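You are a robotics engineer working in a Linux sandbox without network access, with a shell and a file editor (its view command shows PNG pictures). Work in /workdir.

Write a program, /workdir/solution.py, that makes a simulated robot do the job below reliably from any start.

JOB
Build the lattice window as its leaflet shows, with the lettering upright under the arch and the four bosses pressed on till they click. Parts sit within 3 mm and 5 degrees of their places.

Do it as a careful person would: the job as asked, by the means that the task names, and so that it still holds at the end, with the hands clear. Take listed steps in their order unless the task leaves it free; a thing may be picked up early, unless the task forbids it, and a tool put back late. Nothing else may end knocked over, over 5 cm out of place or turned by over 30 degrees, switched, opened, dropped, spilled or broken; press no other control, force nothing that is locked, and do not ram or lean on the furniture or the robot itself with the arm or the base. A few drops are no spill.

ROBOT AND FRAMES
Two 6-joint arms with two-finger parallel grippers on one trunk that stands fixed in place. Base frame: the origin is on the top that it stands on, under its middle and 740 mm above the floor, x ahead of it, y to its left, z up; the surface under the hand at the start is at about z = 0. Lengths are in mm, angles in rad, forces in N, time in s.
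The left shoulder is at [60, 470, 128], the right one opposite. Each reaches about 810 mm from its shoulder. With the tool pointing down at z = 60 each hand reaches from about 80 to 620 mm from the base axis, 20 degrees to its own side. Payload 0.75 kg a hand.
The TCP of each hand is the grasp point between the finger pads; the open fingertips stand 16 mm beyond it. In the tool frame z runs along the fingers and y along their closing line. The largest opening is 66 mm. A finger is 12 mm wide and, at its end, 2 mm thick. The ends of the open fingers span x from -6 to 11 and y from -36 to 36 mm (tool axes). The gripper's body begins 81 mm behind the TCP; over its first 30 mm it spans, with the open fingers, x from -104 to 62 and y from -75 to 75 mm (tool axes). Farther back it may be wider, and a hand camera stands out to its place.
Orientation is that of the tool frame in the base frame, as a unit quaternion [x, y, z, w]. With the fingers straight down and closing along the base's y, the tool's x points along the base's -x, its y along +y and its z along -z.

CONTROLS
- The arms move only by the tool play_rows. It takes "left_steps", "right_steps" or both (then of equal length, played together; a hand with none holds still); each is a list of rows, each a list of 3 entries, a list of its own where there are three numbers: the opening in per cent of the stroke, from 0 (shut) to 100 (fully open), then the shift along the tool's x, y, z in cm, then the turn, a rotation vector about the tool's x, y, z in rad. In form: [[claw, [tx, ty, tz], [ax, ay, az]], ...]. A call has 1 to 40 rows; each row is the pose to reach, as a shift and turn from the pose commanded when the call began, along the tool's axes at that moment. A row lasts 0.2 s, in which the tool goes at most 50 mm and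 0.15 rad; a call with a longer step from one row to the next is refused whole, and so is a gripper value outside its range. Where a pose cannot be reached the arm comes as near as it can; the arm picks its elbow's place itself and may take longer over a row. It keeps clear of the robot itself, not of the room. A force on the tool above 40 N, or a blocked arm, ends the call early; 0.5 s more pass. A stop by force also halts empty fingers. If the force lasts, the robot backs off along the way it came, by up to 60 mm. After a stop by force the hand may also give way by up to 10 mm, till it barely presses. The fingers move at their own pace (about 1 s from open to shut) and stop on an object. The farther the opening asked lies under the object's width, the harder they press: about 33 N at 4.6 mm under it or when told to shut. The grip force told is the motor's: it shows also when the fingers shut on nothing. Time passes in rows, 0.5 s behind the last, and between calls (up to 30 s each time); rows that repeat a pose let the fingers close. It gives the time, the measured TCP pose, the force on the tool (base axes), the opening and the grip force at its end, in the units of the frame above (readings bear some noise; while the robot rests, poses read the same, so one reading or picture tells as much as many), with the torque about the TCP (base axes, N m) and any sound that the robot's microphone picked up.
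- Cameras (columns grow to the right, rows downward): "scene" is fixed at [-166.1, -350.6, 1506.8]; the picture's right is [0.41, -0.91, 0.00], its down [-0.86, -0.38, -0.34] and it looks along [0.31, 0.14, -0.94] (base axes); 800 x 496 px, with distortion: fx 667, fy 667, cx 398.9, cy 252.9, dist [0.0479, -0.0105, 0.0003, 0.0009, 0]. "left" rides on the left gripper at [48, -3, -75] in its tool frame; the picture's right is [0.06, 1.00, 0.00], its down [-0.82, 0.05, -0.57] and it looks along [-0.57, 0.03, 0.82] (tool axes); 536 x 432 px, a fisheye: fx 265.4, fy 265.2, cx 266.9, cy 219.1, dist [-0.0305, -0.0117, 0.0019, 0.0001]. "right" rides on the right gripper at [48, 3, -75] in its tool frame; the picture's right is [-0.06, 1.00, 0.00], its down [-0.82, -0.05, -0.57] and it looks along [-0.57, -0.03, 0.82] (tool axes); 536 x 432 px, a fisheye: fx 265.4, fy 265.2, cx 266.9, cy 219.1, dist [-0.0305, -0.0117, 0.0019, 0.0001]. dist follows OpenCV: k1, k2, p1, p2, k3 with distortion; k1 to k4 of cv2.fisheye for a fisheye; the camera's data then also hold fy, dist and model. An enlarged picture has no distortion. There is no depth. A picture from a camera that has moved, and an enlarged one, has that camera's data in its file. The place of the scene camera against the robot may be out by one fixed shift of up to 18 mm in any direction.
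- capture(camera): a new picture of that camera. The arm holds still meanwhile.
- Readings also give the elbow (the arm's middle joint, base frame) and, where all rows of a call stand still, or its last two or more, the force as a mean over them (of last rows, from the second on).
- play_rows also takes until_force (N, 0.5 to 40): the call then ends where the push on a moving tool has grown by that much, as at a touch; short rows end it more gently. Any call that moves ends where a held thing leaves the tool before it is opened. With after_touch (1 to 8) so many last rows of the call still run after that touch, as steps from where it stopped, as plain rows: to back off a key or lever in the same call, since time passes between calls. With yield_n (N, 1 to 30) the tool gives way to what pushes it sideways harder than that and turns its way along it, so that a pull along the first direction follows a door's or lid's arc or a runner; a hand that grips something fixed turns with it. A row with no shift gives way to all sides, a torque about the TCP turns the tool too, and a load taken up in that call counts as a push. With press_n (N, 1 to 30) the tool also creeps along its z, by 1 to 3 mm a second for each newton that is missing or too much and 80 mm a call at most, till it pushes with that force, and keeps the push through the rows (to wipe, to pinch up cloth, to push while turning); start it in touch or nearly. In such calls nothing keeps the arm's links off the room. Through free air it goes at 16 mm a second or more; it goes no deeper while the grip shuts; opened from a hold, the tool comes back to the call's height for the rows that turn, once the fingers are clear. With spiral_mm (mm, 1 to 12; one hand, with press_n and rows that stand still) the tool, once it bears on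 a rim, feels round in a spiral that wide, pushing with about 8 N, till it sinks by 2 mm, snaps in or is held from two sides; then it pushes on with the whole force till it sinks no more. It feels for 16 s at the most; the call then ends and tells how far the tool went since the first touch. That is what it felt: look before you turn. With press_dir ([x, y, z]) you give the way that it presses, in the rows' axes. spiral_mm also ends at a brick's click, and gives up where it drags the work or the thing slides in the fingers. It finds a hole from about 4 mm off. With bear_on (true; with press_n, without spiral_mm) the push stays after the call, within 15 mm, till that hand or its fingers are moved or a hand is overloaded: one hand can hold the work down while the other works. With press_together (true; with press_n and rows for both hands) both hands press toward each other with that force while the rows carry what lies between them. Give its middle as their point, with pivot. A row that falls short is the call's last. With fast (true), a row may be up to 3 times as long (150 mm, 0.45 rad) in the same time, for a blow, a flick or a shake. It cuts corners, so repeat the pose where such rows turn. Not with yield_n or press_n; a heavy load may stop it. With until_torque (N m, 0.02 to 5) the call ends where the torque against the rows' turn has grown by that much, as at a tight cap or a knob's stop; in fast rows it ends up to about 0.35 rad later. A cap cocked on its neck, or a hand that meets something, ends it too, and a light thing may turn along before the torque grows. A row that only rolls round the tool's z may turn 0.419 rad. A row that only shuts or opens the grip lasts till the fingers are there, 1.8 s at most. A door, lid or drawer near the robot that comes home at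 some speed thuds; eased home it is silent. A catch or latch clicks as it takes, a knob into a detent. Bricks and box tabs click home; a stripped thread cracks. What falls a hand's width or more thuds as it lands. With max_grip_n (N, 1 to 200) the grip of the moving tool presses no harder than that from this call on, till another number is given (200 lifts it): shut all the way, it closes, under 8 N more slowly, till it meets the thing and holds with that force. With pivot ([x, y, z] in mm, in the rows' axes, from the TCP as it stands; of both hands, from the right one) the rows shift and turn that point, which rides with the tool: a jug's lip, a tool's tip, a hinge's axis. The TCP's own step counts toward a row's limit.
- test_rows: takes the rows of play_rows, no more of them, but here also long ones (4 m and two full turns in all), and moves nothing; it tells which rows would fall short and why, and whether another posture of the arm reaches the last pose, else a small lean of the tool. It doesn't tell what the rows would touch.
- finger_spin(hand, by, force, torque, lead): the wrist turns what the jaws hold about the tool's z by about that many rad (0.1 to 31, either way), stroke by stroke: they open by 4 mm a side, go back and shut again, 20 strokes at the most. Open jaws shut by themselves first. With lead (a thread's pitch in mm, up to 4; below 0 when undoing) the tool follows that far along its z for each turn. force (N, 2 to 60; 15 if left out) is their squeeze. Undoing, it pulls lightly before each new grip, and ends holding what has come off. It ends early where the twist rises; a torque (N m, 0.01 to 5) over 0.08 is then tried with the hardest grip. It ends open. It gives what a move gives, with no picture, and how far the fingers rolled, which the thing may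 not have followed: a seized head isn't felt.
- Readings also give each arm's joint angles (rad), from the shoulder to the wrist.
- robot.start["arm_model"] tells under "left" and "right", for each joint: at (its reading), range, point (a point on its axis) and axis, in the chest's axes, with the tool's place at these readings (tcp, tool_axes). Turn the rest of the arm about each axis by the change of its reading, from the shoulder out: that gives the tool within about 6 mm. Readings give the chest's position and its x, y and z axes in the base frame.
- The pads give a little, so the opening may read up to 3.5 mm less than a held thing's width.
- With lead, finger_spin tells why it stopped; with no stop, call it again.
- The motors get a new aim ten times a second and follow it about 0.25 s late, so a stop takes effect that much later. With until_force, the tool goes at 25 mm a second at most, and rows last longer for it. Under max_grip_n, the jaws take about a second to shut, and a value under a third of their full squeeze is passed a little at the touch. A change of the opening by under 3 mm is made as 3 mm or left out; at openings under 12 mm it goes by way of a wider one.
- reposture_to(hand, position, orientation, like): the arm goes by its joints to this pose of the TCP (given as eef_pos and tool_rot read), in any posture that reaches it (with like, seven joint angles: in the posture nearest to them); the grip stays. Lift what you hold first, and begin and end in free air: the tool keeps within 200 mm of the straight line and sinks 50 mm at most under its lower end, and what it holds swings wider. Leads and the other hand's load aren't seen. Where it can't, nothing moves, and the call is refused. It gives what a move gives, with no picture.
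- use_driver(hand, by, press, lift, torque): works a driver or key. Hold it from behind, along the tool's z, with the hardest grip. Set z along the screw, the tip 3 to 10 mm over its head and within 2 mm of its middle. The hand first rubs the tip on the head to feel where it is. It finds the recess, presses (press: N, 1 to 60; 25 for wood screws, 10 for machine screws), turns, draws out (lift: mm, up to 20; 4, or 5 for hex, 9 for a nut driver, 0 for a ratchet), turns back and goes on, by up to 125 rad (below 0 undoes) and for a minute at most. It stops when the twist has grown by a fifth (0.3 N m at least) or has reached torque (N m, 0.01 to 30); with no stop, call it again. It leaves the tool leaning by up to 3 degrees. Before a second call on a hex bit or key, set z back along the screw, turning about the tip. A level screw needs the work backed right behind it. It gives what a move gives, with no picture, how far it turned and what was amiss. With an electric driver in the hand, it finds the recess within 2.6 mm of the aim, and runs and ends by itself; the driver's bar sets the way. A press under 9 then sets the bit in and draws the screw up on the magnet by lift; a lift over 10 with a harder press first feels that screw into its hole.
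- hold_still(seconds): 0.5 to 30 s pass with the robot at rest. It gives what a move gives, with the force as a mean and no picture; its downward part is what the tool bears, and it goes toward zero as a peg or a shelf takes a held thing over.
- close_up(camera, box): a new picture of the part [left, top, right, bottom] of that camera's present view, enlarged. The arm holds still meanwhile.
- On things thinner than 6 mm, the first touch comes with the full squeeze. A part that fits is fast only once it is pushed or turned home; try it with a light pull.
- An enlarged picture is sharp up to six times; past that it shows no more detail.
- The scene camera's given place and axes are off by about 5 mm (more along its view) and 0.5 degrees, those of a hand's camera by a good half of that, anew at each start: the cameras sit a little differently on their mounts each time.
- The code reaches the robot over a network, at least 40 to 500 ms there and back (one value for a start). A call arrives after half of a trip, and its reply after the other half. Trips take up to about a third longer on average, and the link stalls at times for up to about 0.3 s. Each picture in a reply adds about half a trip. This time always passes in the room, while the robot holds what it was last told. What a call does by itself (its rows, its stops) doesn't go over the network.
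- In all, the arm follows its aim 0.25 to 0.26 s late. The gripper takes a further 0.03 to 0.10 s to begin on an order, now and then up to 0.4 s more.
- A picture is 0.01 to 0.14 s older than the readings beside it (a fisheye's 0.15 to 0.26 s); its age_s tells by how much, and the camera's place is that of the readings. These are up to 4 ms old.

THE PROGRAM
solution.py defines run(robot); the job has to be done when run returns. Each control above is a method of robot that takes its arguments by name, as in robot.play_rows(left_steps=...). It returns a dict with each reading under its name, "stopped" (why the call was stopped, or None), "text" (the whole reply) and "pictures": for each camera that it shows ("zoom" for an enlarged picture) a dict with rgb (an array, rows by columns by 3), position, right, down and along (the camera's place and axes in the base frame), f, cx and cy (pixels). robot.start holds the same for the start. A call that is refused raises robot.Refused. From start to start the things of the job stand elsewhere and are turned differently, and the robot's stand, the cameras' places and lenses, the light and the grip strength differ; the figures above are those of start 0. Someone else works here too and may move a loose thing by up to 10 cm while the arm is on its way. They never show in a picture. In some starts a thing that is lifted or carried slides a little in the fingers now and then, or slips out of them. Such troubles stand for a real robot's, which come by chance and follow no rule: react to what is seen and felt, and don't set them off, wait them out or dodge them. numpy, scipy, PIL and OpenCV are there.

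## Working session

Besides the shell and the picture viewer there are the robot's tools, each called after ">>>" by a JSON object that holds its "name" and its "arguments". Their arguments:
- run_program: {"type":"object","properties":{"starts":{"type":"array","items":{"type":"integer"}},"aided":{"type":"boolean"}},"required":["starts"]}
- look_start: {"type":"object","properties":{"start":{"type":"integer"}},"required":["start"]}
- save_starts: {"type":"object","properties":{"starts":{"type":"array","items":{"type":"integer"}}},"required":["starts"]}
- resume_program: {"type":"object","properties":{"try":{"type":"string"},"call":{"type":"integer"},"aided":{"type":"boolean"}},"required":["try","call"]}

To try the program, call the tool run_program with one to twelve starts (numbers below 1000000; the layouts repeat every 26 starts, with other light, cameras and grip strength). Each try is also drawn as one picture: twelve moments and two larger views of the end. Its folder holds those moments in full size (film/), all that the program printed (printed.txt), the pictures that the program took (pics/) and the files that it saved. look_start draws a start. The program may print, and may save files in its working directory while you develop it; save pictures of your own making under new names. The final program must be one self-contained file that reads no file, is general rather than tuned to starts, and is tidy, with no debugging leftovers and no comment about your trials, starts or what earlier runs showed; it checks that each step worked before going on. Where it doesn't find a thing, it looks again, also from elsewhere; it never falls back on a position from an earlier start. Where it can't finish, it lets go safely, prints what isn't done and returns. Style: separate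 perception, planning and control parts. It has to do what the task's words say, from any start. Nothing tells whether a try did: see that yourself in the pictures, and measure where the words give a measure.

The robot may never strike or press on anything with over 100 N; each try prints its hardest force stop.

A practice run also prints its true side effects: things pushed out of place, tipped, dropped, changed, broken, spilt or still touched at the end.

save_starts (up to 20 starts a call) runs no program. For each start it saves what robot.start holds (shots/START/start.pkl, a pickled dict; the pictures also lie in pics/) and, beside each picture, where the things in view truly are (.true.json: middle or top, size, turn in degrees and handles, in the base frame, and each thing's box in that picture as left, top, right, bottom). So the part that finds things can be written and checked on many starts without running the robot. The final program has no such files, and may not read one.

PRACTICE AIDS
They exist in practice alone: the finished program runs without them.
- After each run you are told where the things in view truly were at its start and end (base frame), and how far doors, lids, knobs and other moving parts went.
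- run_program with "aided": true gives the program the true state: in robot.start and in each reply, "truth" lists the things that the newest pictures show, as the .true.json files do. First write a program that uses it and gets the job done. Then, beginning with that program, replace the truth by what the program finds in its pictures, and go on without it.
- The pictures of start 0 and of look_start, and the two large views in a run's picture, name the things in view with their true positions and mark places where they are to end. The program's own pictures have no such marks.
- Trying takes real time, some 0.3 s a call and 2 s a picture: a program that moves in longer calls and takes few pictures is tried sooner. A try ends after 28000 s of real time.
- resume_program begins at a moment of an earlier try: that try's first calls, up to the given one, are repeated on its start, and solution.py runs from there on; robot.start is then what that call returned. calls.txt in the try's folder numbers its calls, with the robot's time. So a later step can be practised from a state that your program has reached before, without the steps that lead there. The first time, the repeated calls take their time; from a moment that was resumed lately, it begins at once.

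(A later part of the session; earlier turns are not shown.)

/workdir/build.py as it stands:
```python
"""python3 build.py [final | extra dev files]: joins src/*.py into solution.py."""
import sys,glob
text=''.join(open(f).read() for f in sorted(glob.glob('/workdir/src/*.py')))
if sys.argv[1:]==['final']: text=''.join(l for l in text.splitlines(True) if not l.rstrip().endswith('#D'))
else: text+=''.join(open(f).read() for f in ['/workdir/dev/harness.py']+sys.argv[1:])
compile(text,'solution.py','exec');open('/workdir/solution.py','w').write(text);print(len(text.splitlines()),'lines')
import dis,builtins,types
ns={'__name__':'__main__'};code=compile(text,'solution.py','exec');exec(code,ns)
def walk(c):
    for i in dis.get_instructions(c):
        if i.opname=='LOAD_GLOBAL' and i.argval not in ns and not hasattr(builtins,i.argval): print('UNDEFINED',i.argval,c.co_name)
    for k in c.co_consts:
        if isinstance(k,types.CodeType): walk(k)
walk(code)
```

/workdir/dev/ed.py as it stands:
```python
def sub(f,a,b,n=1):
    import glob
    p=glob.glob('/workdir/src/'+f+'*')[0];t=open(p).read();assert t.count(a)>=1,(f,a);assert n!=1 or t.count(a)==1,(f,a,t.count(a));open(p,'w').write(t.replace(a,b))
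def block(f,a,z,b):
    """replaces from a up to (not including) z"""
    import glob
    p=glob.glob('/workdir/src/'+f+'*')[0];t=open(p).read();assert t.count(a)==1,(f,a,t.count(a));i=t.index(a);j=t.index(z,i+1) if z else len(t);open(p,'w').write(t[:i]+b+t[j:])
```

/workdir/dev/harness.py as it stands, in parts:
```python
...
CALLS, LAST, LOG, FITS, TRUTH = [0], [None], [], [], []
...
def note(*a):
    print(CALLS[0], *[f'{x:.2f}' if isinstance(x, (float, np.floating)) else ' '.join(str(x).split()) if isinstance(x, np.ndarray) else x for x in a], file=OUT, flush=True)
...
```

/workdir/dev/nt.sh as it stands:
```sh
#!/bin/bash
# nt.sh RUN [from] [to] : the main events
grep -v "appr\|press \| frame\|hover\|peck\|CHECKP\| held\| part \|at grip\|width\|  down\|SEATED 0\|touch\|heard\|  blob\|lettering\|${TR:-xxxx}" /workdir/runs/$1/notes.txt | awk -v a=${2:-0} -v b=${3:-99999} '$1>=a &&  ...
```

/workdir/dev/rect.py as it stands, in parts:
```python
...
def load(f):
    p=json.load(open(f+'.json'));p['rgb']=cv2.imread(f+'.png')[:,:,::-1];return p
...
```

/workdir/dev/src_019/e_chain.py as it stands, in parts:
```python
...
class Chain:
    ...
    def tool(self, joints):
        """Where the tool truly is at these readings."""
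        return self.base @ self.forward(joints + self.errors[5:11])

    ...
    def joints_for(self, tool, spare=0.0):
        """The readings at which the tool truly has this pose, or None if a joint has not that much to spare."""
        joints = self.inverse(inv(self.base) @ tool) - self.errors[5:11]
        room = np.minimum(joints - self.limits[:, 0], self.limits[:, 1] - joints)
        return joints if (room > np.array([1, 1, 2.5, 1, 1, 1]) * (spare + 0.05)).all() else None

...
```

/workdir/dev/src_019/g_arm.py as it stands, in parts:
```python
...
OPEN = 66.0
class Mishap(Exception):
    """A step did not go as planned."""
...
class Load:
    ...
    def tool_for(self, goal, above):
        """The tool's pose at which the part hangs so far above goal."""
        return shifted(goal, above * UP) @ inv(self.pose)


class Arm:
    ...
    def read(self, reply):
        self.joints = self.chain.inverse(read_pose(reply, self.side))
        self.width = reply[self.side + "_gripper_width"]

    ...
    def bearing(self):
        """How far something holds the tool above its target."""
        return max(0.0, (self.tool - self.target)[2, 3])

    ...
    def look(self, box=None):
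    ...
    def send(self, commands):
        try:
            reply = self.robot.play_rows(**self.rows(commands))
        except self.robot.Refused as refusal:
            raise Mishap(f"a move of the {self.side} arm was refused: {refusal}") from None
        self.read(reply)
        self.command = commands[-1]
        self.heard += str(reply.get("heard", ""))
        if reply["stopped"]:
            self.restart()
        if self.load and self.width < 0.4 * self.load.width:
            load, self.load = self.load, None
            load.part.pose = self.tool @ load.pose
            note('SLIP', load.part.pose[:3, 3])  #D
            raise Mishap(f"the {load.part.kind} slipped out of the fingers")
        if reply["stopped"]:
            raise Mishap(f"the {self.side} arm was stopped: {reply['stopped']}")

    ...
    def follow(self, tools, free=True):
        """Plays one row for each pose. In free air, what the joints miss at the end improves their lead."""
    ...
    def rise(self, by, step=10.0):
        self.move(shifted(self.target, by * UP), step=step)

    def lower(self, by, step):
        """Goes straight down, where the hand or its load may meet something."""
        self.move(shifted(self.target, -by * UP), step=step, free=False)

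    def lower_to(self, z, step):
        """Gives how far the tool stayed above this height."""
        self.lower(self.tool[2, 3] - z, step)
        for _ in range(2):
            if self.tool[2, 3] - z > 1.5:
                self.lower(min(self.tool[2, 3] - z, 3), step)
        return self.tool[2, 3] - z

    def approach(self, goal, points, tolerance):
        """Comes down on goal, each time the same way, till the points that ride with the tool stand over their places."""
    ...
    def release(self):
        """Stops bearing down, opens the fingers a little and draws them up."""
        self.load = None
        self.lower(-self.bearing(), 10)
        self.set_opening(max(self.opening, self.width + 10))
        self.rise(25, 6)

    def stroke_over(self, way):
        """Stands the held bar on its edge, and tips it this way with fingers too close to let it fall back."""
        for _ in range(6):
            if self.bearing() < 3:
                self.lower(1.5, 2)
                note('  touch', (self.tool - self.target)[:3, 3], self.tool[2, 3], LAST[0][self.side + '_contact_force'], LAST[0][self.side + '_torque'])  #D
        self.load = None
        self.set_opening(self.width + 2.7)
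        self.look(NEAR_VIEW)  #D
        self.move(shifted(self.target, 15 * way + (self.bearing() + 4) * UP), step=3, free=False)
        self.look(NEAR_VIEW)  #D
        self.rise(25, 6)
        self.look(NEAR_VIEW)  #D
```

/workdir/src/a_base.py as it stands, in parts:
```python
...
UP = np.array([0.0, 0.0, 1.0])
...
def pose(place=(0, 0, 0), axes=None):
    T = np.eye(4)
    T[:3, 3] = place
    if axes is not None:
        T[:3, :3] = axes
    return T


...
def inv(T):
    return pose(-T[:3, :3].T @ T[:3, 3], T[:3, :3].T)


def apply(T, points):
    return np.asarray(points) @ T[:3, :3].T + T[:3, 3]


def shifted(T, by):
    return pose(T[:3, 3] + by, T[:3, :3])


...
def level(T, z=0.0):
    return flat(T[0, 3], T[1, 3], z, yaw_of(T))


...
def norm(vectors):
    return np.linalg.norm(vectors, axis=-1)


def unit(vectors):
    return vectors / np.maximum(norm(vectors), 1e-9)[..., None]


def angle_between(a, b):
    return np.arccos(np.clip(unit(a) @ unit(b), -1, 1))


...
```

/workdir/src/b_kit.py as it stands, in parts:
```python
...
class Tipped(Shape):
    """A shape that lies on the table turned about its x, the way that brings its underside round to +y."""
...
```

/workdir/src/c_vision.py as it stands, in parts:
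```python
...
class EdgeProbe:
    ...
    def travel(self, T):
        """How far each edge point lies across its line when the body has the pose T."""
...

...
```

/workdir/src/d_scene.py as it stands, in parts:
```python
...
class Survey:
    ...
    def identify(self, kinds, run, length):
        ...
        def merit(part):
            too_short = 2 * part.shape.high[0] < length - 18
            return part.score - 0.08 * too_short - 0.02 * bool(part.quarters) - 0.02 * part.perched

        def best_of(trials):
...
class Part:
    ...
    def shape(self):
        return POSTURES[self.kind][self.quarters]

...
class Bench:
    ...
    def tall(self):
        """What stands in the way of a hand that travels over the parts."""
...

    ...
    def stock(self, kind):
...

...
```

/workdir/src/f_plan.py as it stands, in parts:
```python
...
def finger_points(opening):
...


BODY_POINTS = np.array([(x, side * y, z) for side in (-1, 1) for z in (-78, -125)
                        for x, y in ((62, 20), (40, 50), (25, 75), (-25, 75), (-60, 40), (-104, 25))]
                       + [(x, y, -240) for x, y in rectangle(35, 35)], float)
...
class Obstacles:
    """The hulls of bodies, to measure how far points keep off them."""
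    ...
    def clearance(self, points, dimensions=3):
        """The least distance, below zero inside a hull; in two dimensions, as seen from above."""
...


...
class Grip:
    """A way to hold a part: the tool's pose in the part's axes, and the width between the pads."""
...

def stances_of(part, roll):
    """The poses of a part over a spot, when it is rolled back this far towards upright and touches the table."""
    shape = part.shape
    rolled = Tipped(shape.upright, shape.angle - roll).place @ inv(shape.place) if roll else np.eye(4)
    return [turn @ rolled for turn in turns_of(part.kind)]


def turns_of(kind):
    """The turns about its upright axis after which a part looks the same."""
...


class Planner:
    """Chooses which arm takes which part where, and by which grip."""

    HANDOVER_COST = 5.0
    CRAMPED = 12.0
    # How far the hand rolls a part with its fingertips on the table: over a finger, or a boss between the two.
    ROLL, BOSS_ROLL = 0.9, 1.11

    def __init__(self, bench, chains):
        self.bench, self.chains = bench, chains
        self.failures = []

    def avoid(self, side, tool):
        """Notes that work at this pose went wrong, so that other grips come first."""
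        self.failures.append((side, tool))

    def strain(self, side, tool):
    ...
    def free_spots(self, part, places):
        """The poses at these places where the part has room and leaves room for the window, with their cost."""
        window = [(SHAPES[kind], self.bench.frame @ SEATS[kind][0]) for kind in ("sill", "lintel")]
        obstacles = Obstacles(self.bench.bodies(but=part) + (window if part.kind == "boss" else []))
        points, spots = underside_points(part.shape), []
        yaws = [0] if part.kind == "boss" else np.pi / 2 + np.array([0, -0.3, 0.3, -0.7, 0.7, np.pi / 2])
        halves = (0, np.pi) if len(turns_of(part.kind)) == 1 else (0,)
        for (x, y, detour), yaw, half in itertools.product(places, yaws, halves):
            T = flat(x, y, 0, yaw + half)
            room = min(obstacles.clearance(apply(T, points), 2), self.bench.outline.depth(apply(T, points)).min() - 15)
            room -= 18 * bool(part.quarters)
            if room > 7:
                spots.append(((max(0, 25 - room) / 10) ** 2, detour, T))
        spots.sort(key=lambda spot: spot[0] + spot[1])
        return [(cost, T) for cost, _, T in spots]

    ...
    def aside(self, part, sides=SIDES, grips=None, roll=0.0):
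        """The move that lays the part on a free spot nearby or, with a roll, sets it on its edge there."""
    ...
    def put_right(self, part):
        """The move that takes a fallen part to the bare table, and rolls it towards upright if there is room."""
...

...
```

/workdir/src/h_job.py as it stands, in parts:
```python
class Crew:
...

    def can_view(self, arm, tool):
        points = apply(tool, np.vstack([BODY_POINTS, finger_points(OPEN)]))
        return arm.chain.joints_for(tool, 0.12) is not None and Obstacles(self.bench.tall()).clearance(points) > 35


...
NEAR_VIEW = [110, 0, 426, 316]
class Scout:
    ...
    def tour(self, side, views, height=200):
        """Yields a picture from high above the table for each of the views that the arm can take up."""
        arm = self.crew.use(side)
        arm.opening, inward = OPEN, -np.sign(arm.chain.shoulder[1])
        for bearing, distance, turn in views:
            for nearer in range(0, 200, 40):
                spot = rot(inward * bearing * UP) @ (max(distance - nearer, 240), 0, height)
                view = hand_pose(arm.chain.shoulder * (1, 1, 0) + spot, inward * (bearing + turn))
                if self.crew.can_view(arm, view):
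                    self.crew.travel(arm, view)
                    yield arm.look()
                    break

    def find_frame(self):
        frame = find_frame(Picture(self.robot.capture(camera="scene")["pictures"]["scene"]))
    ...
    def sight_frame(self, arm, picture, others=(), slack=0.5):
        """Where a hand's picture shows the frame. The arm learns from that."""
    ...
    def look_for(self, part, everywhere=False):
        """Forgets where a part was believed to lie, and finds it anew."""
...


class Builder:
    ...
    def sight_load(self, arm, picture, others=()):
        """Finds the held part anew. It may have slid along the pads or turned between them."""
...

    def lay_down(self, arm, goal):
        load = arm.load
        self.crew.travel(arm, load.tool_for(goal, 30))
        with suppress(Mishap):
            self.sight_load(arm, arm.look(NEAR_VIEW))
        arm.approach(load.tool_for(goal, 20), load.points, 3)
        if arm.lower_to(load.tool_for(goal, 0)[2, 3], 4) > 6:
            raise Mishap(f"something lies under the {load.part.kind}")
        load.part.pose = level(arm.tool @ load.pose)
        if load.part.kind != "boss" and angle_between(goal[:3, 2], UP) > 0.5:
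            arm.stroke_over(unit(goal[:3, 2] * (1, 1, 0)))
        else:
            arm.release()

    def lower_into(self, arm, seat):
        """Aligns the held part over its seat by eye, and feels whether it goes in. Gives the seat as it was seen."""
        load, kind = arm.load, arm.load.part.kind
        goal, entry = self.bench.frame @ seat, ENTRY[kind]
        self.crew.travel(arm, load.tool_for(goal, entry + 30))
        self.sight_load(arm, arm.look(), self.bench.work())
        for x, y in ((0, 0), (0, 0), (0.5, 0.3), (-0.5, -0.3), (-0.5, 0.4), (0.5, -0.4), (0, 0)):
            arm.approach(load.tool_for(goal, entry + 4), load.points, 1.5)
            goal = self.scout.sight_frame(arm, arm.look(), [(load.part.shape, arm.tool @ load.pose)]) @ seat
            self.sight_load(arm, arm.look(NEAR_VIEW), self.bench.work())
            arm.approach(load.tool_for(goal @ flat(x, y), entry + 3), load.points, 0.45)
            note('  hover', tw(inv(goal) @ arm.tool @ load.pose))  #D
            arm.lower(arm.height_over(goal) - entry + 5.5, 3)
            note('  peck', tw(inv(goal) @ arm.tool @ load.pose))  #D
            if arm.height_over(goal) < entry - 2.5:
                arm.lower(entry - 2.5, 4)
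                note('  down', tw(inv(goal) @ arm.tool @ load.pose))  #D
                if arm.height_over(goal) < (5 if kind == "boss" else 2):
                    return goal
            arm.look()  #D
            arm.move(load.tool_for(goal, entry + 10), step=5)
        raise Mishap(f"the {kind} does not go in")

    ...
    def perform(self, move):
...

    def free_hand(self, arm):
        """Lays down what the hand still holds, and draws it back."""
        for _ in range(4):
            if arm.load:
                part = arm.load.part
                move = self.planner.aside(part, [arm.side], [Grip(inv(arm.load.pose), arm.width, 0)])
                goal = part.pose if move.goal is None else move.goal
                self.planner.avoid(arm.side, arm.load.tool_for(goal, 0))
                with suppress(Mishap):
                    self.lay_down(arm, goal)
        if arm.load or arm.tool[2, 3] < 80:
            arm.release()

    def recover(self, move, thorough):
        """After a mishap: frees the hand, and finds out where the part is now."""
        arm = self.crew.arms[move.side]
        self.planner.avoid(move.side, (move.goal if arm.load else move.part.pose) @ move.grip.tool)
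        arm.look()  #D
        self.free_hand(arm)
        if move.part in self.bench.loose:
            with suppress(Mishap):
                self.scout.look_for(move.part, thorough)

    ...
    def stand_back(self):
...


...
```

```bash
cd /workdir; awk '$1>=439 && $1<=556' runs/021_start8/notes.txt | grep -v "appr\|blob\|TRUE\|FOUND" | cut -c1-140; ls runs/021_start8/own | sed 's/.png//' | awk '$1>=439 && $1<=556' | sort -n | tr '\n' ' '; cat dev/show.py
```

```text
439 CHECKPOINT t 1136.30 cpu 401.59
439 MOVE flowered bar right 0.25 seat None from [ 147. -138.] to [ 152.4 -143. ] grip -19.00 0.00
442   part 0.72 180.35 [-0.5 -0.2 -1.9 0.3 0.9 -1. ]
447   part 0.67 175.15 [ 0.3 -0.4 -0.5 0. 2. 0.8]
449   at grip [-0.2 -1.6 -1.4 2.1 2.1 1.8]
450   width 15.20 [ 0.2 -1. -0.7 -0.8 -0.7 1.8]
453   held 0.50 0.55 162.00 [-0.6 -0.5 -2.4 -4.3 34.3 -6.7]
459   held 0.63 0.63 159.15 [ 0.8 0.1 1.4 -5.7 -25.4 1.6]
462   touch [ 0.7 -0.6 -0.1] 18.86 [-1.4, 2.2, 4.5] [-0.13, -0.13, -0.17]
463   touch [ 0.7 -0.7 1.3] 18.65 [-2.1, 0.2, 8.8] [-0.11, -0.06, -0.14]
464   touch [ 0.9 -0.6 2.8] 18.65 [-4.4, -1.2, 10.7] [-0.14, -0.03, -0.18]
465   touch [ 1. -0.5 4.3] 18.55 [-4.0, -3.7, 16.6] [0.07, 0.24, 0.0]
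488 CHECKPOINT t 1235.00 cpu 419.49
488 MOVE flowered bar right 0.15 seat None from [ 153.4 -142.8] to [ 152.4 -143. ] grip -19.00 0.00
490   part 0.79 226.00 [-0. 0.3 -0.7 -1. -3.6 2.2]
493   part 0.73 206.70 [ 0. 0.1 -0.6 -0.9 -3.7 1.9]
494   at grip [ 0.8 -0.7 0.9 1.3 -1.9 4.6]
495   width 15.20 [ 1.1 -0.8 1.7 1.7 0.9 5.7]
497   held 0.58 0.57 173.85 [ 1.1 0.5 1.7 -5.4 -12.2 4.7]
500   held 0.60 0.60 172.45 [ 0. -0.2 0.5 3.1 -10.5 -4.6]
504   touch [ 1.4 -0.7 0.8] 17.78 [-0.8, -0.8, 6.6] [-0.12, -0.06, -0.16]
505   touch [ 1.4 -0.5 2.3] 17.77 [-2.8, -2.3, 10.8] [0.0, 0.05, -0.05]
506   touch [ 1.3 -0.4 3.8] 17.67 [-2.4, 0.6, 13.8] [-0.13, 0.0, -0.11]
528 CHECKPOINT t 1318.80 cpu 438.87
528 MOVE flowered bar right 0.15 seat None from [ 155.7 -144.3] to [ 152.4 -143. ] grip -19.00 0.00
530   part 0.77 216.65 [-0. -0.3 -0.9 -0.8 -2.5 0.1]
532   part 0.77 213.50 [ 0. 0.2 -0.8 -1.6 -3.8 -0.5]
533   at grip [ 0.4 -1.8 -0.6 4.6 0.4 4.8]
534   width 15.20 [ 0.8 -1.9 0.3 7.8 2.8 3.5]
536   held 0.60 0.60 174.85 [ 0.8 0.5 0.2 -5.1 -6.9 -2. ]
539   held 0.60 0.60 177.30 [ 0. -0.5 0.4 3.9 -12.3 -7.9]
543   touch [ 1.7 -0.2 0.1] 18.00 [-2.2, 1.6, 7.8] [-0.17, -0.09, -0.19]
544   touch [ 1.7 -0.1 1.6] 17.99 [-2.0, 1.2, 10.5] [-0.09, -0.05, -0.15]
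545   touch [ 1.7 -0. 3.1] 17.99 [-2.3, -0.7, 14.6] [-0.04, 0.03, -0.06]
442 447 453 459 467 470 473 477 479 481 483 485 487 490 493 497 500 508 511 514 517 519 521 523 525 527 530 532 536 539 547 550 553 556 """show.py RUN cols width call call ... : pictures with the fitted overlays"""
from load import *
d=rundir(sys.argv[1]);_,F=pickle.load(open(d+'/log.pkl','rb'));ims=[]
for c in map(int,sys.argv[4:]):
    fs=[(f,r) for f in F for r in f['pics'] if r[0]==c]
    if not fs: im=cv2.imread(file_of(d,c))
    else:
        p=pic_of(d,fs[-1][1])
        im=draw(p,[(shp(n),p.pose@inv(r[2])@f['pose']@M) for f,r in fs[-2:] for n,M in f['shape']],2)
    cv2.putText(im,str(c),(5,40),0,1.4,(0,255,255),2);ims.append(im)
mont(ims,'/workdir/dev/a.jpg',int(sys.argv[2]),int(sys.argv[3]))
```

```bash
cd /workdir/dev; python3 show.py 021_start8 4 380 459 467 470 473 500 508 511 514 539 547 550 553; cp a.jpg b.jpg
```

```text
(no output)
```

View /workdir/dev/b.jpg

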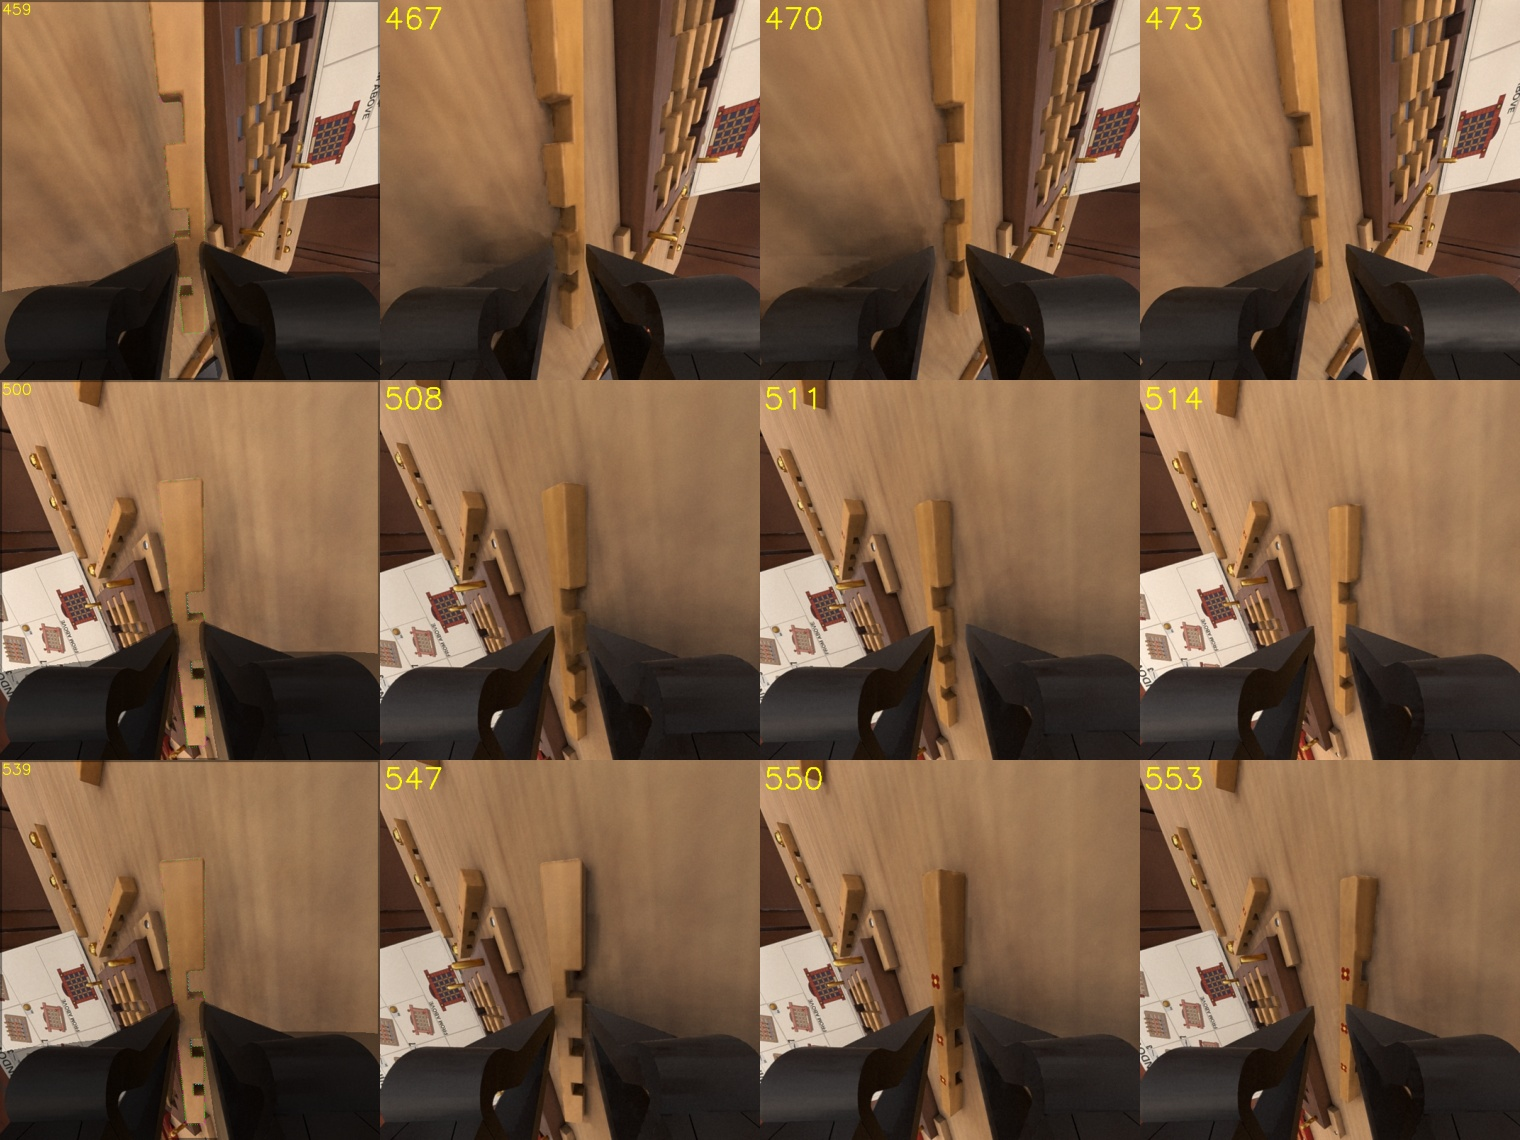

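```bash
cd /workdir/dev; python3 - <<'E'
import pickle,glob,re
for d in sorted(glob.glob('/workdir/runs/021*'))+sorted(glob.glob('/workdir/runs/01[5-8]*')):
    try: L,_=pickle.load(open(d+'/log.pkl','rb'))
    except Exception as e: continue
    N=open(d+'/notes.txt').read().split('\n')
    ends=[i for i,l in enumerate(N) if ' touch ' in l and ' touch ' not in N[i+1]]
    for i in ends:
        c=int(N[i].split()[0])
        mv=max(j for j in range(i) if 'MOVE' in N[j])
        before=[l for l in N[:mv] if 'TRUE' in l][-1:]; after=[l for l in N[i:] if 'TRUE' in l][:1]
        hz=sum(float(re.findall(r'-?\d+\.\d*',l.split('[')[1])[2]) for l in N[mv:i] if ' held ' in l)
        print(d[-11:],c,N[mv].split()[2],[l['width'] for l in L if c<=l['call']<=c+4],'hz %.1f'%hz,[x.split()[-1] for x in before+after])
E
cat o33.txt o8.txt | cut -c1-200
```

```text
/021_start3 340 long [15.0, 18.1, 18.1] hz 0.0 ['0', '90']
/021_start3 376 long [15.0, 18.1, 18.1] hz -0.3 ['0', '0']
/021_start3 837 flowered [15.0, 18.1, 18.1] hz -0.7 ['0', '0']
/021_start3 875 flowered [15.0, 18.1, 18.1] hz 0.3 ['0', '0']
/021_start3 913 flowered [15.0, 18.1, 18.1] hz -1.0 ['0', '0']
/021_start3 952 flowered [14.8, 17.3, 17.3] hz 0.7 ['0', '0']
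/021_start3 990 flowered [14.8, 17.5, 17.5] hz 1.2 ['0', '0']
/021_start3 1028 flowered [14.8, 17.3, 17.3] hz 1.2 ['0', '0']
/021_start3 1065 flowered [14.8, 17.3, 17.3] hz 1.5 ['0', '0']
/021_start3 1103 flowered [14.8, 17.3, 17.3] hz 2.7 ['0', '0']
/021_start3 1141 flowered [14.8, 17.3, 17.3] hz 1.2 ['0', '0']
/021_start3 1180 flowered [15.0, 17.3, 18.1] hz -1.0 ['0', '0']
/021_start3 1217 flowered [15.0, 18.1, 18.1] hz -0.6 ['0', '0']
/021_start3 1256 flowered [15.0, 18.1, 18.1] hz 0.3 ['0', '0']
/021_start3 1295 flowered [15.0, 16.9, 18.1] hz -0.4 ['0', '0']
/021_start3 1334 flowered [14.8, 17.3, 17.3] hz 0.7 ['0', '0']
/021_start3 1372 flowered [15.0, 18.1, 18.1] hz -0.7 ['0', '0']
/021_start3 1410 flowered [15.0, 18.4, 18.1] hz -0.2 ['0', '0']
/021_start3 1448 flowered [15.0, 17.9, 18.1] hz -1.9 ['0', '0']
/021_start3 1599 flowered [15.0, 17.7, 18.1] hz -3.0 ['0', '0']
/021_start3 1634 flowered [15.0, 17.5, 18.1] hz 1.4 ['0', '0']
/021_start3 1671 flowered [15.0, 16.9, 18.1] hz 0.8 ['0', '0']
/021_start5 272 flowered [15.0, 17.0, 18.0] hz 1.8 ['0', '0']
/021_start5 319 flowered [15.0, 16.4, 18.0] hz 1.3 ['0', '0']
/021_start5 360 flowered [15.0, 16.0, 18.0] hz 1.4 ['0', '0']
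/021_start5 463 flowered [15.0, 16.8, 18.0] hz 2.5 ['0', '0']
/021_start5 499 flowered [15.0, 16.0, 18.0] hz 0.8 ['0', '0']
/021_start8 211 long [11.1, 14.1, 14.1] hz -1.4 ['8', '90']
/021_start8 254 long [15.2, 17.8, 18.1] hz -1.5 ['90', '90']
/021_start8 293 long [15.2, 18.1, 18.1] hz 0.1 ['90', '0']
/021_start8 413 flowered [11.5, 14.4, 14.1] hz -1.7 ['1', '90']
/021_start8 465 flowered [15.2, 18.1, 18.1] hz -1.0 ['90', '90']
/021_start8 506 flowered [15.2, 18.1, 18.1] hz 2.2 ['90', '90']
/021_start8 545 flowered [15.2, 17.0, 18.1] hz 0.6 ['90', '0']
018_start26 231 long [15.0, 16.7, 18.1] hz -3.8 []
```

```bash
cd /workdir; dev/nt.sh 021_start3 790 1700 | grep -v "TRUE [^f]" | awk '{ if ($2=="FOUND") print $1,$3,$4,$5,$6,$7,$8,$9; else if ($2=="MOVE") print $1,$2,$4,$5,$6,$(NF-1),$NF; else print $1,$2,$4,$5,$6,$NF}' | awk '!($2=="TRUE" && $5=="8.0]" && $6==0)' | uniq -f1 | head -90 | tr '\n' ';' | sed 's/\.0//g'
```

```text
813 TRUE [161, -153, 6] 90;813 [('fl', 1, 0.75, [148, -150, 0], 88)];819 TRUE [161, -153, 6] 90;819 [('fl', 1, 0.72, [148, -150, 0], 88)];820 MOVE right 0.46 sNone -190 00;852 TRUE [167, -144, 6] 90;852 [('fl', 1, 0.74, [155, -141, 0], 89)];858 TRUE [167, -144, 6] 90;858 [('fl', 1, 0.73, [155, -141, 0], 89)];859 MOVE right 0.46 sNone -190 00;890 TRUE [167, -144, 6] 90;890 [('fl', 1, 0.73, [154, -141, 0], 89)];896 TRUE [167, -144, 6] 90;896 [('fl', 1, 0.74, [154, -141, 0], 89)];897 MOVE right 0.46 sNone -190 00;928 TRUE [167, -146, 6] 90;928 [('fl', 1, 0.74, [155, -143, 0], 89)];934 TRUE [167, -146, 6] 90;934 [('fl', 1, 0.72, [154, -142, 0], 89)];935 MOVE right 0.46 sNone -190 00;967 TRUE [169, -143, 6] 90;967 [('fl', 1, 0.71, [157, -140, 0], 89)];973 TRUE [169, -143, 6] 90;973 [('fl', 1, 0.73, [157, -140, 0], 90)];974 MOVE right 0.46 sNone -190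 00;1005 TRUE [169, -143, 6] 90;1005 [('fl', 1, 0.72, [156, -140, 0], 90)];1011 TRUE [169, -143, 6] 90;1011 [('fl', 1, 0.7, [156, -140, 0], 90)];1012 MOVE right 0.46 sNone -190 00;1043 TRUE [169, -145, 6] 90;1043 [('fl', 1, 0.68, [157, -143, 0], 90)];1049 TRUE [169, -145, 6] 90;1049 [('fl', 1, 0.68, [157, -142, 0], 90)];1050 MOVE right 0.46 sNone -190 00;1080 TRUE [169, -144, 6] 90;1080 [('fl', 1, 0.7, [156, -141, 0], 90)];1086 TRUE [169, -144, 6] 90;1086 [('fl', 1, 0.67, [157, -141, 0], 90)];1087 MOVE right 0.46 sNone -190 00;1118 TRUE [170, -145, 6] 90;1118 [('fl', 1, 0.7, [157, -142, 0], 92)];1124 TRUE [170, -145, 6] 90;1124 [('fl', 1, 0.67, [157, -143, 0], 92)];1125 MOVE right 0.46 sNone -190 00;1156 TRUE [169, -145, 6] 90;1156 [('fl', 1, 0.75, [156, -142, 0], 90)];1162 TRUE [169, -145, 6] 90;1162 [('fl', 1, 0.7, [157, -142, 0], 90)];1163 MOVE right 0.46 sNone -190 00;1195 TRUE [167, -145, 6] 90;1195 [('fl', 1, 0.75, [155, -142, 0], 89)];1201 TRUE [167, -145, 6] 90;1201 [('fl', 1, 0.72, [155, -142, 0], 89)];1202 MOVE right 0.46 sNone -190 00;1232 TRUE [168, -145, 6] 90;1232 [('fl', 1, 0.75, [156, -141, 0], 89)];1238 TRUE [168, -145, 6] 90;1238 [('fl', 1, 0.71, [156, -142, 0], 89)];1239 MOVE right 0.46 sNone -190 00;1271 TRUE [168, -145, 6] 90;1271 [('fl', 1, 0.73, [155, -142, 0], 89)];1277 TRUE [168, -145, 6] 90;1277 [('fl', 1, 0.68, [156, -142, 0], 89)];1278 MOVE right 0.46 sNone -190 00;1310 TRUE [166, -145, 6] 90;1310 [('fl', 1, 0.74, [154, -142, 0], 89)];1316 TRUE [166, -145, 6] 90;1316 [('fl', 1, 0.73, [154, -142, 0], 88)];1317 MOVE right 0.46 sNone -190 00;1349 TRUE [168, -145, 6] 90;1349 [('fl', 1, 0.71, [155, -141, 0], 91)];1355 TRUE [168, -145, 6] 90;1355 [('fl', 1, 0.68, [156, -142, 0], 91)];1356 MOVE right 0.46 sNone -190 00;1387 TRUE [167, -145, 6] 90;1387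 [('fl', 1, 0.81, [155, -142, 0], 90)];1393 TRUE [167, -145, 6] 90;1393 [('fl', 1, 0.69, [155, -142, 0], 90)];1394 MOVE right 0.46 sNone -190 00;1425 TRUE [168, -145, 6] 90;1425 [('fl', 1, 0.73, [155, -142, 0], 89)];1431 TRUE [168, -145, 6] 90;1431 [('fl', 1, 0.69, [155, -141, 0], 89)];1432 MOVE right 0.46 sNone -190 00;1463 [('fl', 0, 0.8, [144, -142, 0], 89)];1469 [('fl', 0, 0.73, [144, -142, 0], 89)];1470 MOVE right 0.14 s1 190 00;1527 MOVE right 0.16 s2 190 00;1554 MOVE right 0.21 s3 -190 00;
```

```bash
cd /workdir/dev
cat > p1.py <<'E'
exec(open('/workdir/dev/ed.py').read())
block('g_','    def stroke_over(self, way):',None,'''    def stroke_over(self, stroke):
        """Stands the held bar on its edge and lets go of it in the middle of this stroke, so that it trips over."""
        for _ in range(6):
            if self.bearing() < 2:
                self.lower(1.5, 2)
                note('  touch', (self.tool - self.target)[:3, 3], self.tool[2, 3], LAST[0][self.side + '_contact_force'], LAST[0][self.side + '_torque'])  #D
        self.load, self.opening = None, self.width + 3
        self.follow([shifted(self.target, share * stroke) for share in (1 / 3, 2 / 3, 1)], free=False)
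        self.look(NEAR_VIEW)  #D
        self.rise(30, 6)


''')
block('h_','    def lay_down(self, arm, goal):','    def lower_into','''    def lay_down(self, arm, goal):
        """Puts the held part on the table. A bar that is to stand on its edge there is tipped on over it."""
        load = arm.load
        on_edge = load.part.kind != "boss" and angle_between(goal[:3, 2], UP) > 0.5
        stroke = on_edge * Planner.STROKE * unit(goal[:3, 2] * (1, 1, 0))
        goal = shifted(goal, -stroke / 2)
        self.crew.travel(arm, load.tool_for(goal, 30))
        with suppress(Mishap):
            self.sight_load(arm, arm.look(NEAR_VIEW))
        arm.approach(load.tool_for(goal, 20), load.points, 3)
        if arm.lower_to(load.tool_for(goal, 0)[2, 3], 4) > 6:
            raise Mishap(f"something lies under the {load.part.kind}")
        load.part.pose = level(arm.tool @ load.pose)
        if on_edge:
            arm.stroke_over(stroke)
        else:
            arm.release()

''')
sub('f_','''    ROLL, BOSS_ROLL = 0.9, 1.11
''','''    ROLL, BOSS_ROLL = 0.9, 1.11
    STROKE = 42.0
''')
sub('f_','room -= 18 * bool(part.quarters)','room -= self.STROKE / 2 * bool(part.quarters)')
sub('g_','''        if reply["stopped"]:
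            raise Mishap(f"the {self.side} arm was stopped: {reply['stopped']}")
''','''        if reply["stopped"]:
            raise Mishap(f"the {self.side} arm was stopped: {reply['stopped']}")
''')
E
python3 p1.py; cat r2.py; grep -n "CHECKP" ../runs/021_start5/notes.txt | awk '{print $1}' | cut -d: -f2 | head -12 | tr '\n' ' '; cat o33.txt o8.txt | cut -c1-170; grep -B3 -A3 "left the tool" ../runs/021_start{33,8}/notes.txt | cut -d/ -f3- | cut -c1-250 | grep -v appr | head -30
```

```text
def resumed(b):
    try:
        b.scout.look_for(b.bench.stock('boss')[0])
        b.build()
    finally: b.stand_back()
73 108 112 116 148 176 212 250 301 344 385 420 72 45s (15, np.float64(0.6470959483959957)) TRUE []
198 4s [('flowered bar', 0, 0.67, [221, -217, 0], 3)] TRUE [([233.0, -209.0, 8.0], 3.0, 0)]
264 16s [('flowered bar', 0, 0.85, [221, -217, 0], 3)] TRUE [([233.0, -209.0, 8.0], 3.0, 0)]
74 44s (15, np.float64(0.6885698550386383)) TRUE []
   stage long 0 0.72 flow 2 0.74 19 220
021_start33/notes.txt-392   width 11.20 [ 0.2 -0. 0.9 -0.4 1. -5.1]
021_start33/notes.txt-393 SLIP [ 220.6 -217.3 19.7]
021_start33/notes.txt-393 MISHAP the flowered bar slipped out of the fingers
021_start33/notes.txt:395    TEXT stopped in row 1 (right hand): the held thing left the tool; the commanded pose is now the measured one
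```

```bash
cd /workdir/dev; cat > p1.py <<'E'
exec(open('/workdir/dev/ed.py').read())
sub('d_','''            too_short = 2 * part.shape.high[0] < length - 18
            return part.score - 0.08 * too_short - 0.02 * bool(part.quarters) - 0.02 * part.perched
''','''            left_over = np.clip(length - 2 * part.shape.high[0] - 10, 0, 40)
            return part.score - left_over / 400 - 0.02 * bool(part.quarters) - 0.02 * part.perched
''')
block('h_','    def can_view(self, arm, tool):','# =====','''    def look_from(self, arm, tool):
        """A picture with the tool at this pose, or None if the arm doesn't get there."""
        points = apply(tool, np.vstack([BODY_POINTS, finger_points(OPEN)]))
        if arm.chain.joints_for(tool, 0.12) is not None and Obstacles(self.bench.tall()).clearance(points) > 35:
            with suppress(Mishap):
                self.travel(arm, tool)
                return arm.look()
        return None


''')
sub('h_','''                if self.crew.can_view(arm, view):
                    self.crew.travel(arm, view)
                    yield arm.look()
                    break
''','''                if picture := self.crew.look_from(arm, view):
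                    yield picture
                    break
''')
sub('h_','''                if self.crew.can_view(arm, view):
                    self.crew.travel(arm, view)
                    pictures.append(arm.look())
                    self.sight_frame(arm, pictures[-1], slack=2)
                    break
''','''                if picture := self.crew.look_from(arm, view):
                    pictures.append(picture)
                    self.sight_frame(arm, picture, slack=2)
                    break
''')
block('h_','    def free_hand(self, arm):','    def recover','''    def free_hand(self, arm):
        """Lays down what the hand still holds, and draws it back."""
        for _ in range(4):
            if arm.load:
                part = arm.load.part
                move = self.planner.aside(part, [arm.side], [Grip(inv(arm.load.pose), arm.width, 0)])
                goal = part.pose if move.goal is None else move.goal
                self.planner.avoid(arm.side, arm.load.tool_for(goal, 0))
                with suppress(Mishap):
                    self.lay_down(arm, goal)
        for _ in range(3):
            with suppress(Mishap):
                arm.release()
                break

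''')
E
python3 p1.py; cat > r2.py <<'E'


def resumed(b):
    try:
        for k in range(9):
            part = min(b.bench.stock('flowered bar'), key=lambda p: (-p.quarters, norm(p.pose[:2, 3] - HERE[0])))
            if part.quarters:
                move = b.planner.put_right(part)
            else:
                st = stances_of
                globals()['stances_of'] = lambda p, r: [t @ Tipped(p.shape, r).place for t in turns_of(p.kind)]
                move = b.planner.aside(part, roll=0.9)
                globals()['stances_of'] = st
            HERE[0] = move.goal[:2, 3]
            note('MOVE', part.quarters, move.cost, HERE[0])
            q = part.quarters
            try:
                b.perform(move)
                if not q: b.scout.look_for(part)
            except Mishap as m:
                note('MISHAP', m); b.recover(move, False)
    finally: b.stand_back()
HERE = [np.zeros(2)]
E
cd ..; python3 build.py dev/r2.py; grep -n "hold_still" runs/021_start5/calls.txt | sed -n 7,9p
```

```text
2164 lines
212:212 419.1 s hold_still
250:250 504.5 s hold_still
301:301 599.8 s hold_still
```

>>> {"name": "resume_program", "arguments": {"try": "021_start5", "call": 250, "aided": true}}

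```text
start 5: the program ran to its end; ended at 1252 s after 286 calls; force stops 0; side effects: none; picture: runs/022_start5/film.png
truly, at the start (base frame, mm): long lattice bar middle [138.0, 104.0, 8.0], turned 76.0 degrees; long lattice bar middle [231.0, 525.0, 8.0], turned 117.0 degrees; long lattice bar middle [311.0, 366.0, 8.0], turned 86.0 degrees; flowered lattice bar middle [300.0, -88.0, 8.0], turned -7.0 degrees; flowered lattice bar middle [302.0, -182.0, 8.0], turned 166.0 degrees; flowered lattice bar middle [74.0, -65.0, 8.0], turned -87.0 degrees; flowered lattice bar middle [415.0, -126.0, 8.0], turned 95.0 degrees; window jamb middle [290.0, -257.0, 8.0], turned 3.0 degrees; window jamb middle [219.0, -365.0, 8.0], turned -17.0 degrees; window sill middle [378.0, 410.0, 8.0], turned -90.0 degrees; arched lintel middle [439.0, 444.0, 8.0], turned -88.0 degrees; corner boss middle [475.0, 79.0, 8.0], turned -148.0 degrees; corner boss middle [374.0, -406.0, 8.0], turned -64.0 degrees; corner boss middle [458.0, -55.0, 8.0], turned 97.0 degrees; corner boss middle [602.0, -223.0, 8.0], turned -56.0 degrees; window frame middle [320.0, 100.0, 24.0], turned -90.0 degrees
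truly, at the end (base frame, mm): long lattice bar middle [319.0, 100.0, 14.0], turned 90.0 degrees; long lattice bar middle [358.0, 99.0, 14.0], turned 90.0 degrees; long lattice bar middle [281.0, 99.0, 14.0], turned 90.0 degrees; flowered lattice bar middle [300.0, -88.0, 8.0], turned -7.0 degrees; flowered lattice bar middle [302.0, -182.0, 8.0], turned 166.0 degrees; flowered lattice bar middle [161.0, 213.0, 6.0], turned -73.0 degrees; flowered lattice bar middle [415.0, -126.0, 8.0], turned 95.0 degrees; window jamb middle [290.0, -257.0, 8.0], turned 3.0 degrees; window jamb middle [219.0, -365.0, 8.0], turned -17.0 degrees; window sill middle [378.0, 410.0, 8.0], turned -90.0 degrees; arched lintel middle [439.0, 444.0, 8.0], turned -88.0 degrees; corner boss middle [475.0, 79.0, 8.0], turned -148.0 degrees; corner boss middle [374.0, -406.0, 8.0], turned -64.0 degrees; corner boss middle [458.0, -55.0, 8.0], turned 97.0 degrees; corner boss middle [602.0, -223.0, 8.0], turned -56.0 degrees; window frame middle [320.0, 100.0, 24.0], turned -90.0 degrees
```

```bash
cd /workdir; TR=TRUE dev/nt.sh 022_start5; cat dev/o33.txt dev/o8.txt | cut -c1-170 | sed 's/flowered bar/fl/g; s/long bar/lo/g; s/\.0//g'
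```

```text
250 MOVE 1 0.31 [132.2 218.9]
274   FOUND [('fl', 1, 0.67, [156.0, 219.0, 0.0], 90)]
280   FOUND [('fl', 1, 0.7, [157.0, 219.0, 0.0], 90)]
280 MOVE 1 0.11 [132. 220.3]
304   FOUND [('fl', 1, 0.71, [154.0, 228.0, 0.0], 108)]
310   FOUND [('fl', 1, 0.68, [154.0, 227.0, 0.0], 108)]
310 MOVE 1 0.10 [132. 220.3]
335   FOUND [('fl', 1, 0.66, [134.0, 220.0, 0.0], -72)]
341   FOUND [('fl', 1, 0.63, [132.0, 220.0, 0.0], -72)]
341 MOVE 1 0.19 [132. 220.3]
367   FOUND [('fl', 1, 0.72, [155.0, 227.0, 0.0], 107)]
373   FOUND [('fl', 1, 0.69, [156.0, 227.0, 0.0], 107)]
373 MOVE 1 0.10 [132. 220.3]
397   FOUND [('fl', 1, 0.72, [154.0, 227.0, 0.0], 107)]
403   FOUND [('fl', 1, 0.69, [154.0, 226.0, 0.0], 108)]
403 MOVE 1 0.10 [132. 220.3]
428   FOUND [('fl', 1, 0.65, [132.0, 219.0, 0.0], -73)]
434   FOUND [('fl', 1, 0.66, [132.0, 218.0, 0.0], -73)]
434 MOVE 1 0.19 [132. 220.3]
459   FOUND [('fl', 1, 0.71, [156.0, 227.0, 0.0], 106)]
465   FOUND [('fl', 1, 0.69, [156.0, 227.0, 0.0], 106)]
465 MOVE 1 0.10 [132. 220.3]
491   FOUND [('fl', 1, 0.71, [154.0, 227.0, 0.0], 108)]
497   FOUND [('fl', 1, 0.62, [154.0, 227.0, 0.0], 107)]
497 MOVE 1 0.10 [132. 220.3]
522   FOUND [('fl', 1, 0.71, [154.0, 227.0, 0.0], 107)]
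528   FOUND [('fl', 1, 0.7, [155.0, 227.0, 0.0], 107)]
72 45s (15, np.float64(0.6470959483959957)) TRUE []
198 4s [('fl', 0, 0.67, [221, -217, 0], 3)] TRUE [([233, -209, 8], 3, 0)]
264 16s [('fl', 0, 0.85, [221, -217, 0], 3)] TRUE [([233, -209, 8], 3, 0)]
271 17s [('fl', 0, 0.73, [221, -217, 0], 3)] TRUE [([233, -209, 8], 3, 0)]
290 5s [('fl', 0, 0.72, [267, -512, 0], 151)] TRUE [([279, -505, 8], -29, 0)]
296 7s [('fl', 0, 0.72, [267, -512, 0], 151)] TRUE [([279, -505, 8], -29, 0)]
378 13s [('fl', 0, 0.73, [268, -512, 0], 151)] TRUE [([279, -505, 8], -29, 0)]
385 13s [('fl', 0, 0.66, [267, -512, 0], 151)] TRUE [([279, -505, 8], -29, 0)]
74 44s (15, np.float64(0.6885698550386383)) TRUE []
   stage long 0 0.72 flow 2 0.74 19 220
   stage long 2 0.47 long 2 0.54 38 66
183 43s [('lo', 2, 0.54, [332, 7, 22], 89)] TRUE [([332, -32, 27], -87, 8)]
   stage long 0 0.76 flow 2 0.79 19 220
189 31s [] TRUE [([332, -32, 27], -87, 8)]
227 14s [('lo', 1, 0.8, [141, -167, 0], -93)] TRUE [([140, -158, 6], -93, 90)]
233 15s [('lo', 1, 0.68, [142, -166, 0], -92)] TRUE [([140, -158, 6], -93, 90)]
267 15s [('lo', 1, 0.79, [148, -181, 0], 73)] TRUE [([146, -172, 6], 73, 90)]
273 16s [('lo', 1, 0.66, [148, -181, 0], 73)] TRUE [([146, -172, 6], 73, 90)]
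305 15s [('lo', 0, 0.7, [137, -180, 0], 71)] TRUE [([135, -171, 8], 71, 0)]
311 47s [('lo', 0, 0.61, [137, -179, 0], 72)] TRUE [([135, -171, 8], 71, 0)]
356 13s [('fl', 0, 0.81, [308, -406, 0], 2)] TRUE [([304, -398, 8], 2, 0)]
362 17s [('fl', 0, 0.76, [308, -406, 0], 2)] TRUE [([304, -398, 8], 2, 0)]
   stage flow 0 0.58 flow 2 0.69 23 193
381 20s [('fl', 2, 0.72, [364, -194, 24], 179)] TRUE [([352, -185, 30], -1, 1)]
   stage flow 0 0.56 flow 2 0.61 28 193
387 17s [('fl', 2, 0.62, [362, -189, 22], 179)] TRUE [([352, -185, 30], -1, 1)]
429 10s [('fl', 1, 0.72, [147, -138, 0], -92)] TRUE [([145, -130, 6], 88, 90)]
438 10s [('fl', 1, 0.67, [147, -138, 0], -92)] TRUE [([145, -130, 6], 88, 90)]
481 11s [('fl', 1, 0.8, [153, -143, 0], 73)] TRUE [([151, -135, 6], -107, 90)]
487 12s [('fl', 1, 0.65, [153, -143, 0], 73)] TRUE [([151, -135, 6], -107, 90)]
521 9s [('fl', 1, 0.69, [156, -145, 0], 72)] TRUE [([154, -137, 6], -108, 90)]
527 13s [('fl', 1, 0.69, [156, -145, 0], 72)] TRUE [([154, -137, 6], -108, 90)]
560 13s [('fl', 0, 0.78, [145, -141, 0], 72)] TRUE [([143, -132, 8], -108, 0)]
569 12s [('fl', 0, 0.73, [144, -140, 0], 72)] TRUE [([143, -132, 8], -108, 0)]
   stage flow 2 0.64 flow 0 0.84 8 99
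653 38s [('fl', 0, 0.84, [281, -61, 22], 15)] TRUE [([280, -53, 30], -165, 0)]
   stage flow 2 0.64 flow 0 0.84 8 99
661 50s [('fl', 0, 0.84, [281, -61, 22], 15)] TRUE [([280, -53, 30], -165, 0)]
686 11s [('fl', 0, 0.75, [281, -61, 23], 15)] TRUE [([280, -53, 30], -165, 0)]
   stage flow 2 0.62 flow 0 0.78 8 158
693 21s [('fl', 0, 0.79, [281, -61, 22], 15)] TRUE [([280, -53, 30], -165, 0)]
703 16s [('fl', 0, 0.81, [281, -61, 23], 15)] TRUE [([280, -53, 30], -165, 0)]
710 23s [('fl', 0, 0.81, [281, -61, 23], 15)] TRUE [([280, -53, 30], -165, 0)]
793 26s [] TRUE [([280, -53, 30], -165, 0)]
   stage flow 2 0.6 flow 0 0.79 8 97
800 45s [('fl', 0, 0.82, [281, -61, 22], 15)] TRUE [([280, -53, 30], -165, 0)]
   stage flow 0 0.69 flow 0 0.79 4 108
810 22s [('fl', 0, 0.79, [281, -61, 23], 15)] TRUE [([280, -53, 30], -165, 0)]
   stage flow 0 0.69 flow 0 0.79 4 108
817 25s [('fl', 0, 0.79, [281, -61, 23], 15)] TRUE [([280, -53, 30], -165, 0)]
838 16s [('fl', 0, 0.76, [281, -62, 22], 15)] TRUE [([280, -53, 30], -165, 0)]
   stage flow 2 0.62 flow 0 0.8 11 157
845 19s [('fl', 0, 0.81, [281, -61, 22], 15)] TRUE [([280, -53, 30], -165, 0)]
```

```bash
cd /workdir/dev; python3 - <<'E'
import pickle,numpy as np
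np.set_printoptions(precision=1,suppress=True)
L,_=pickle.load(open('/workdir/runs/022_start5/log.pkl','rb'))
for l in L:
    if 292<=l['call']<=299 or 323<=l['call']<=330: print(l['call'],l['t'],l['n'],l['width'],l['tool'][:3]@[3,0,16,1],l['tool'][:3,2],l['force'])
E
awk '$1>=281 && $1<=335' ../runs/022_start5/notes.txt | grep "held\|at grip"; ls ../runs/022_start5/own | awk -F. '$1>=281 && $1<=335' | tr '\n' ' '
```

```text
292 607.6 8 15.0 [144.8 242.8  29.3] [ 0.7  0.2 -0.6] [-1.7, -3.0, 5.0]
293 610.0 9 15.2 [143.9 243.6   8.7] [ 0.7  0.2 -0.6] [-4.9, -0.1, 12.5]
294 611.1 2 15.2 [143.9 243.5   8.7] [ 0.7  0.2 -0.6] [-3.2, 1.2, 13.0]
295 612.1 2 15.2 [144.1 243.5   8.6] [ 0.7  0.2 -0.6] [-4.4, 3.0, 19.8]
296 613.4 3 15.6 [111.8 232.    8.5] [ 0.8  0.2 -0.6] [12.3, 14.4, 14.0]
298 615.8 8 18.0 [102.7 229.8  32.3] [ 0.7  0.2 -0.6] [1.2, 2.5, -8.9]
299 620.5 20 66.0 [150.1 227.6 202.4] [ 0. -0. -1.] [2.5, -9.9, 5.7]
323 683.5 8 15.2 [144.1 242.9   9.6] [ 0.7  0.2 -0.6] [-0.9, -1.0, 5.3]
324 684.6 2 15.2 [144.2 242.6   8.6] [ 0.7  0.2 -0.6] [-2.5, -4.4, 4.0]
325 685.6 2 15.0 [144.1 242.5   8.2] [ 0.7  0.2 -0.6] [-1.3, -3.2, 6.7]
326 686.7 2 15.0 [144.2 242.5   8.1] [ 0.7  0.2 -0.6] [-1.8, 0.3, 14.7]
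327 687.9 3 16.4 [111.4 231.8   8.6] [ 0.8  0.2 -0.6] [9.4, 12.9, 9.2]
329 690.4 8 18.0 [105.3 231.1  32.3] [ 0.7  0.2 -0.6] [1.5, 1.0, -8.1]
330 695.1 20 66.0 [151.  227.2 202.7] [-0. -0. -1.] [3.3, -10.3, 5.2]
285   at grip [-0.5 -0.3 -1.1 0.1 -5.1 0.6]
288   held 0.61 0.62 178.85 [ 0.6 -0.3 -0.3 -8.1 0.6 -2.6]
291   held 0.69 0.69 178.15 [ 0.1 0.1 -0.1 -4.8 -2.8 -3.2]
315   at grip [-1.7 0.7 -0.2 3.7 -2.1 4.7]
318   held 0.64 0.64 183.95 [ 0.8 -0.2 0.9 -6.5 3.1 -7.1]
321   held 0.71 0.71 175.15 [ 0. 0.2 0.3 -5.1 4.3 -3. ]
282.png 284.png 288.png 291.png 297.png 300.png 302.png 304.png 306.png 308.png 310.png 312.png 314.png 318.png 321.png 328.png 331.png 333.png 335.png 
```

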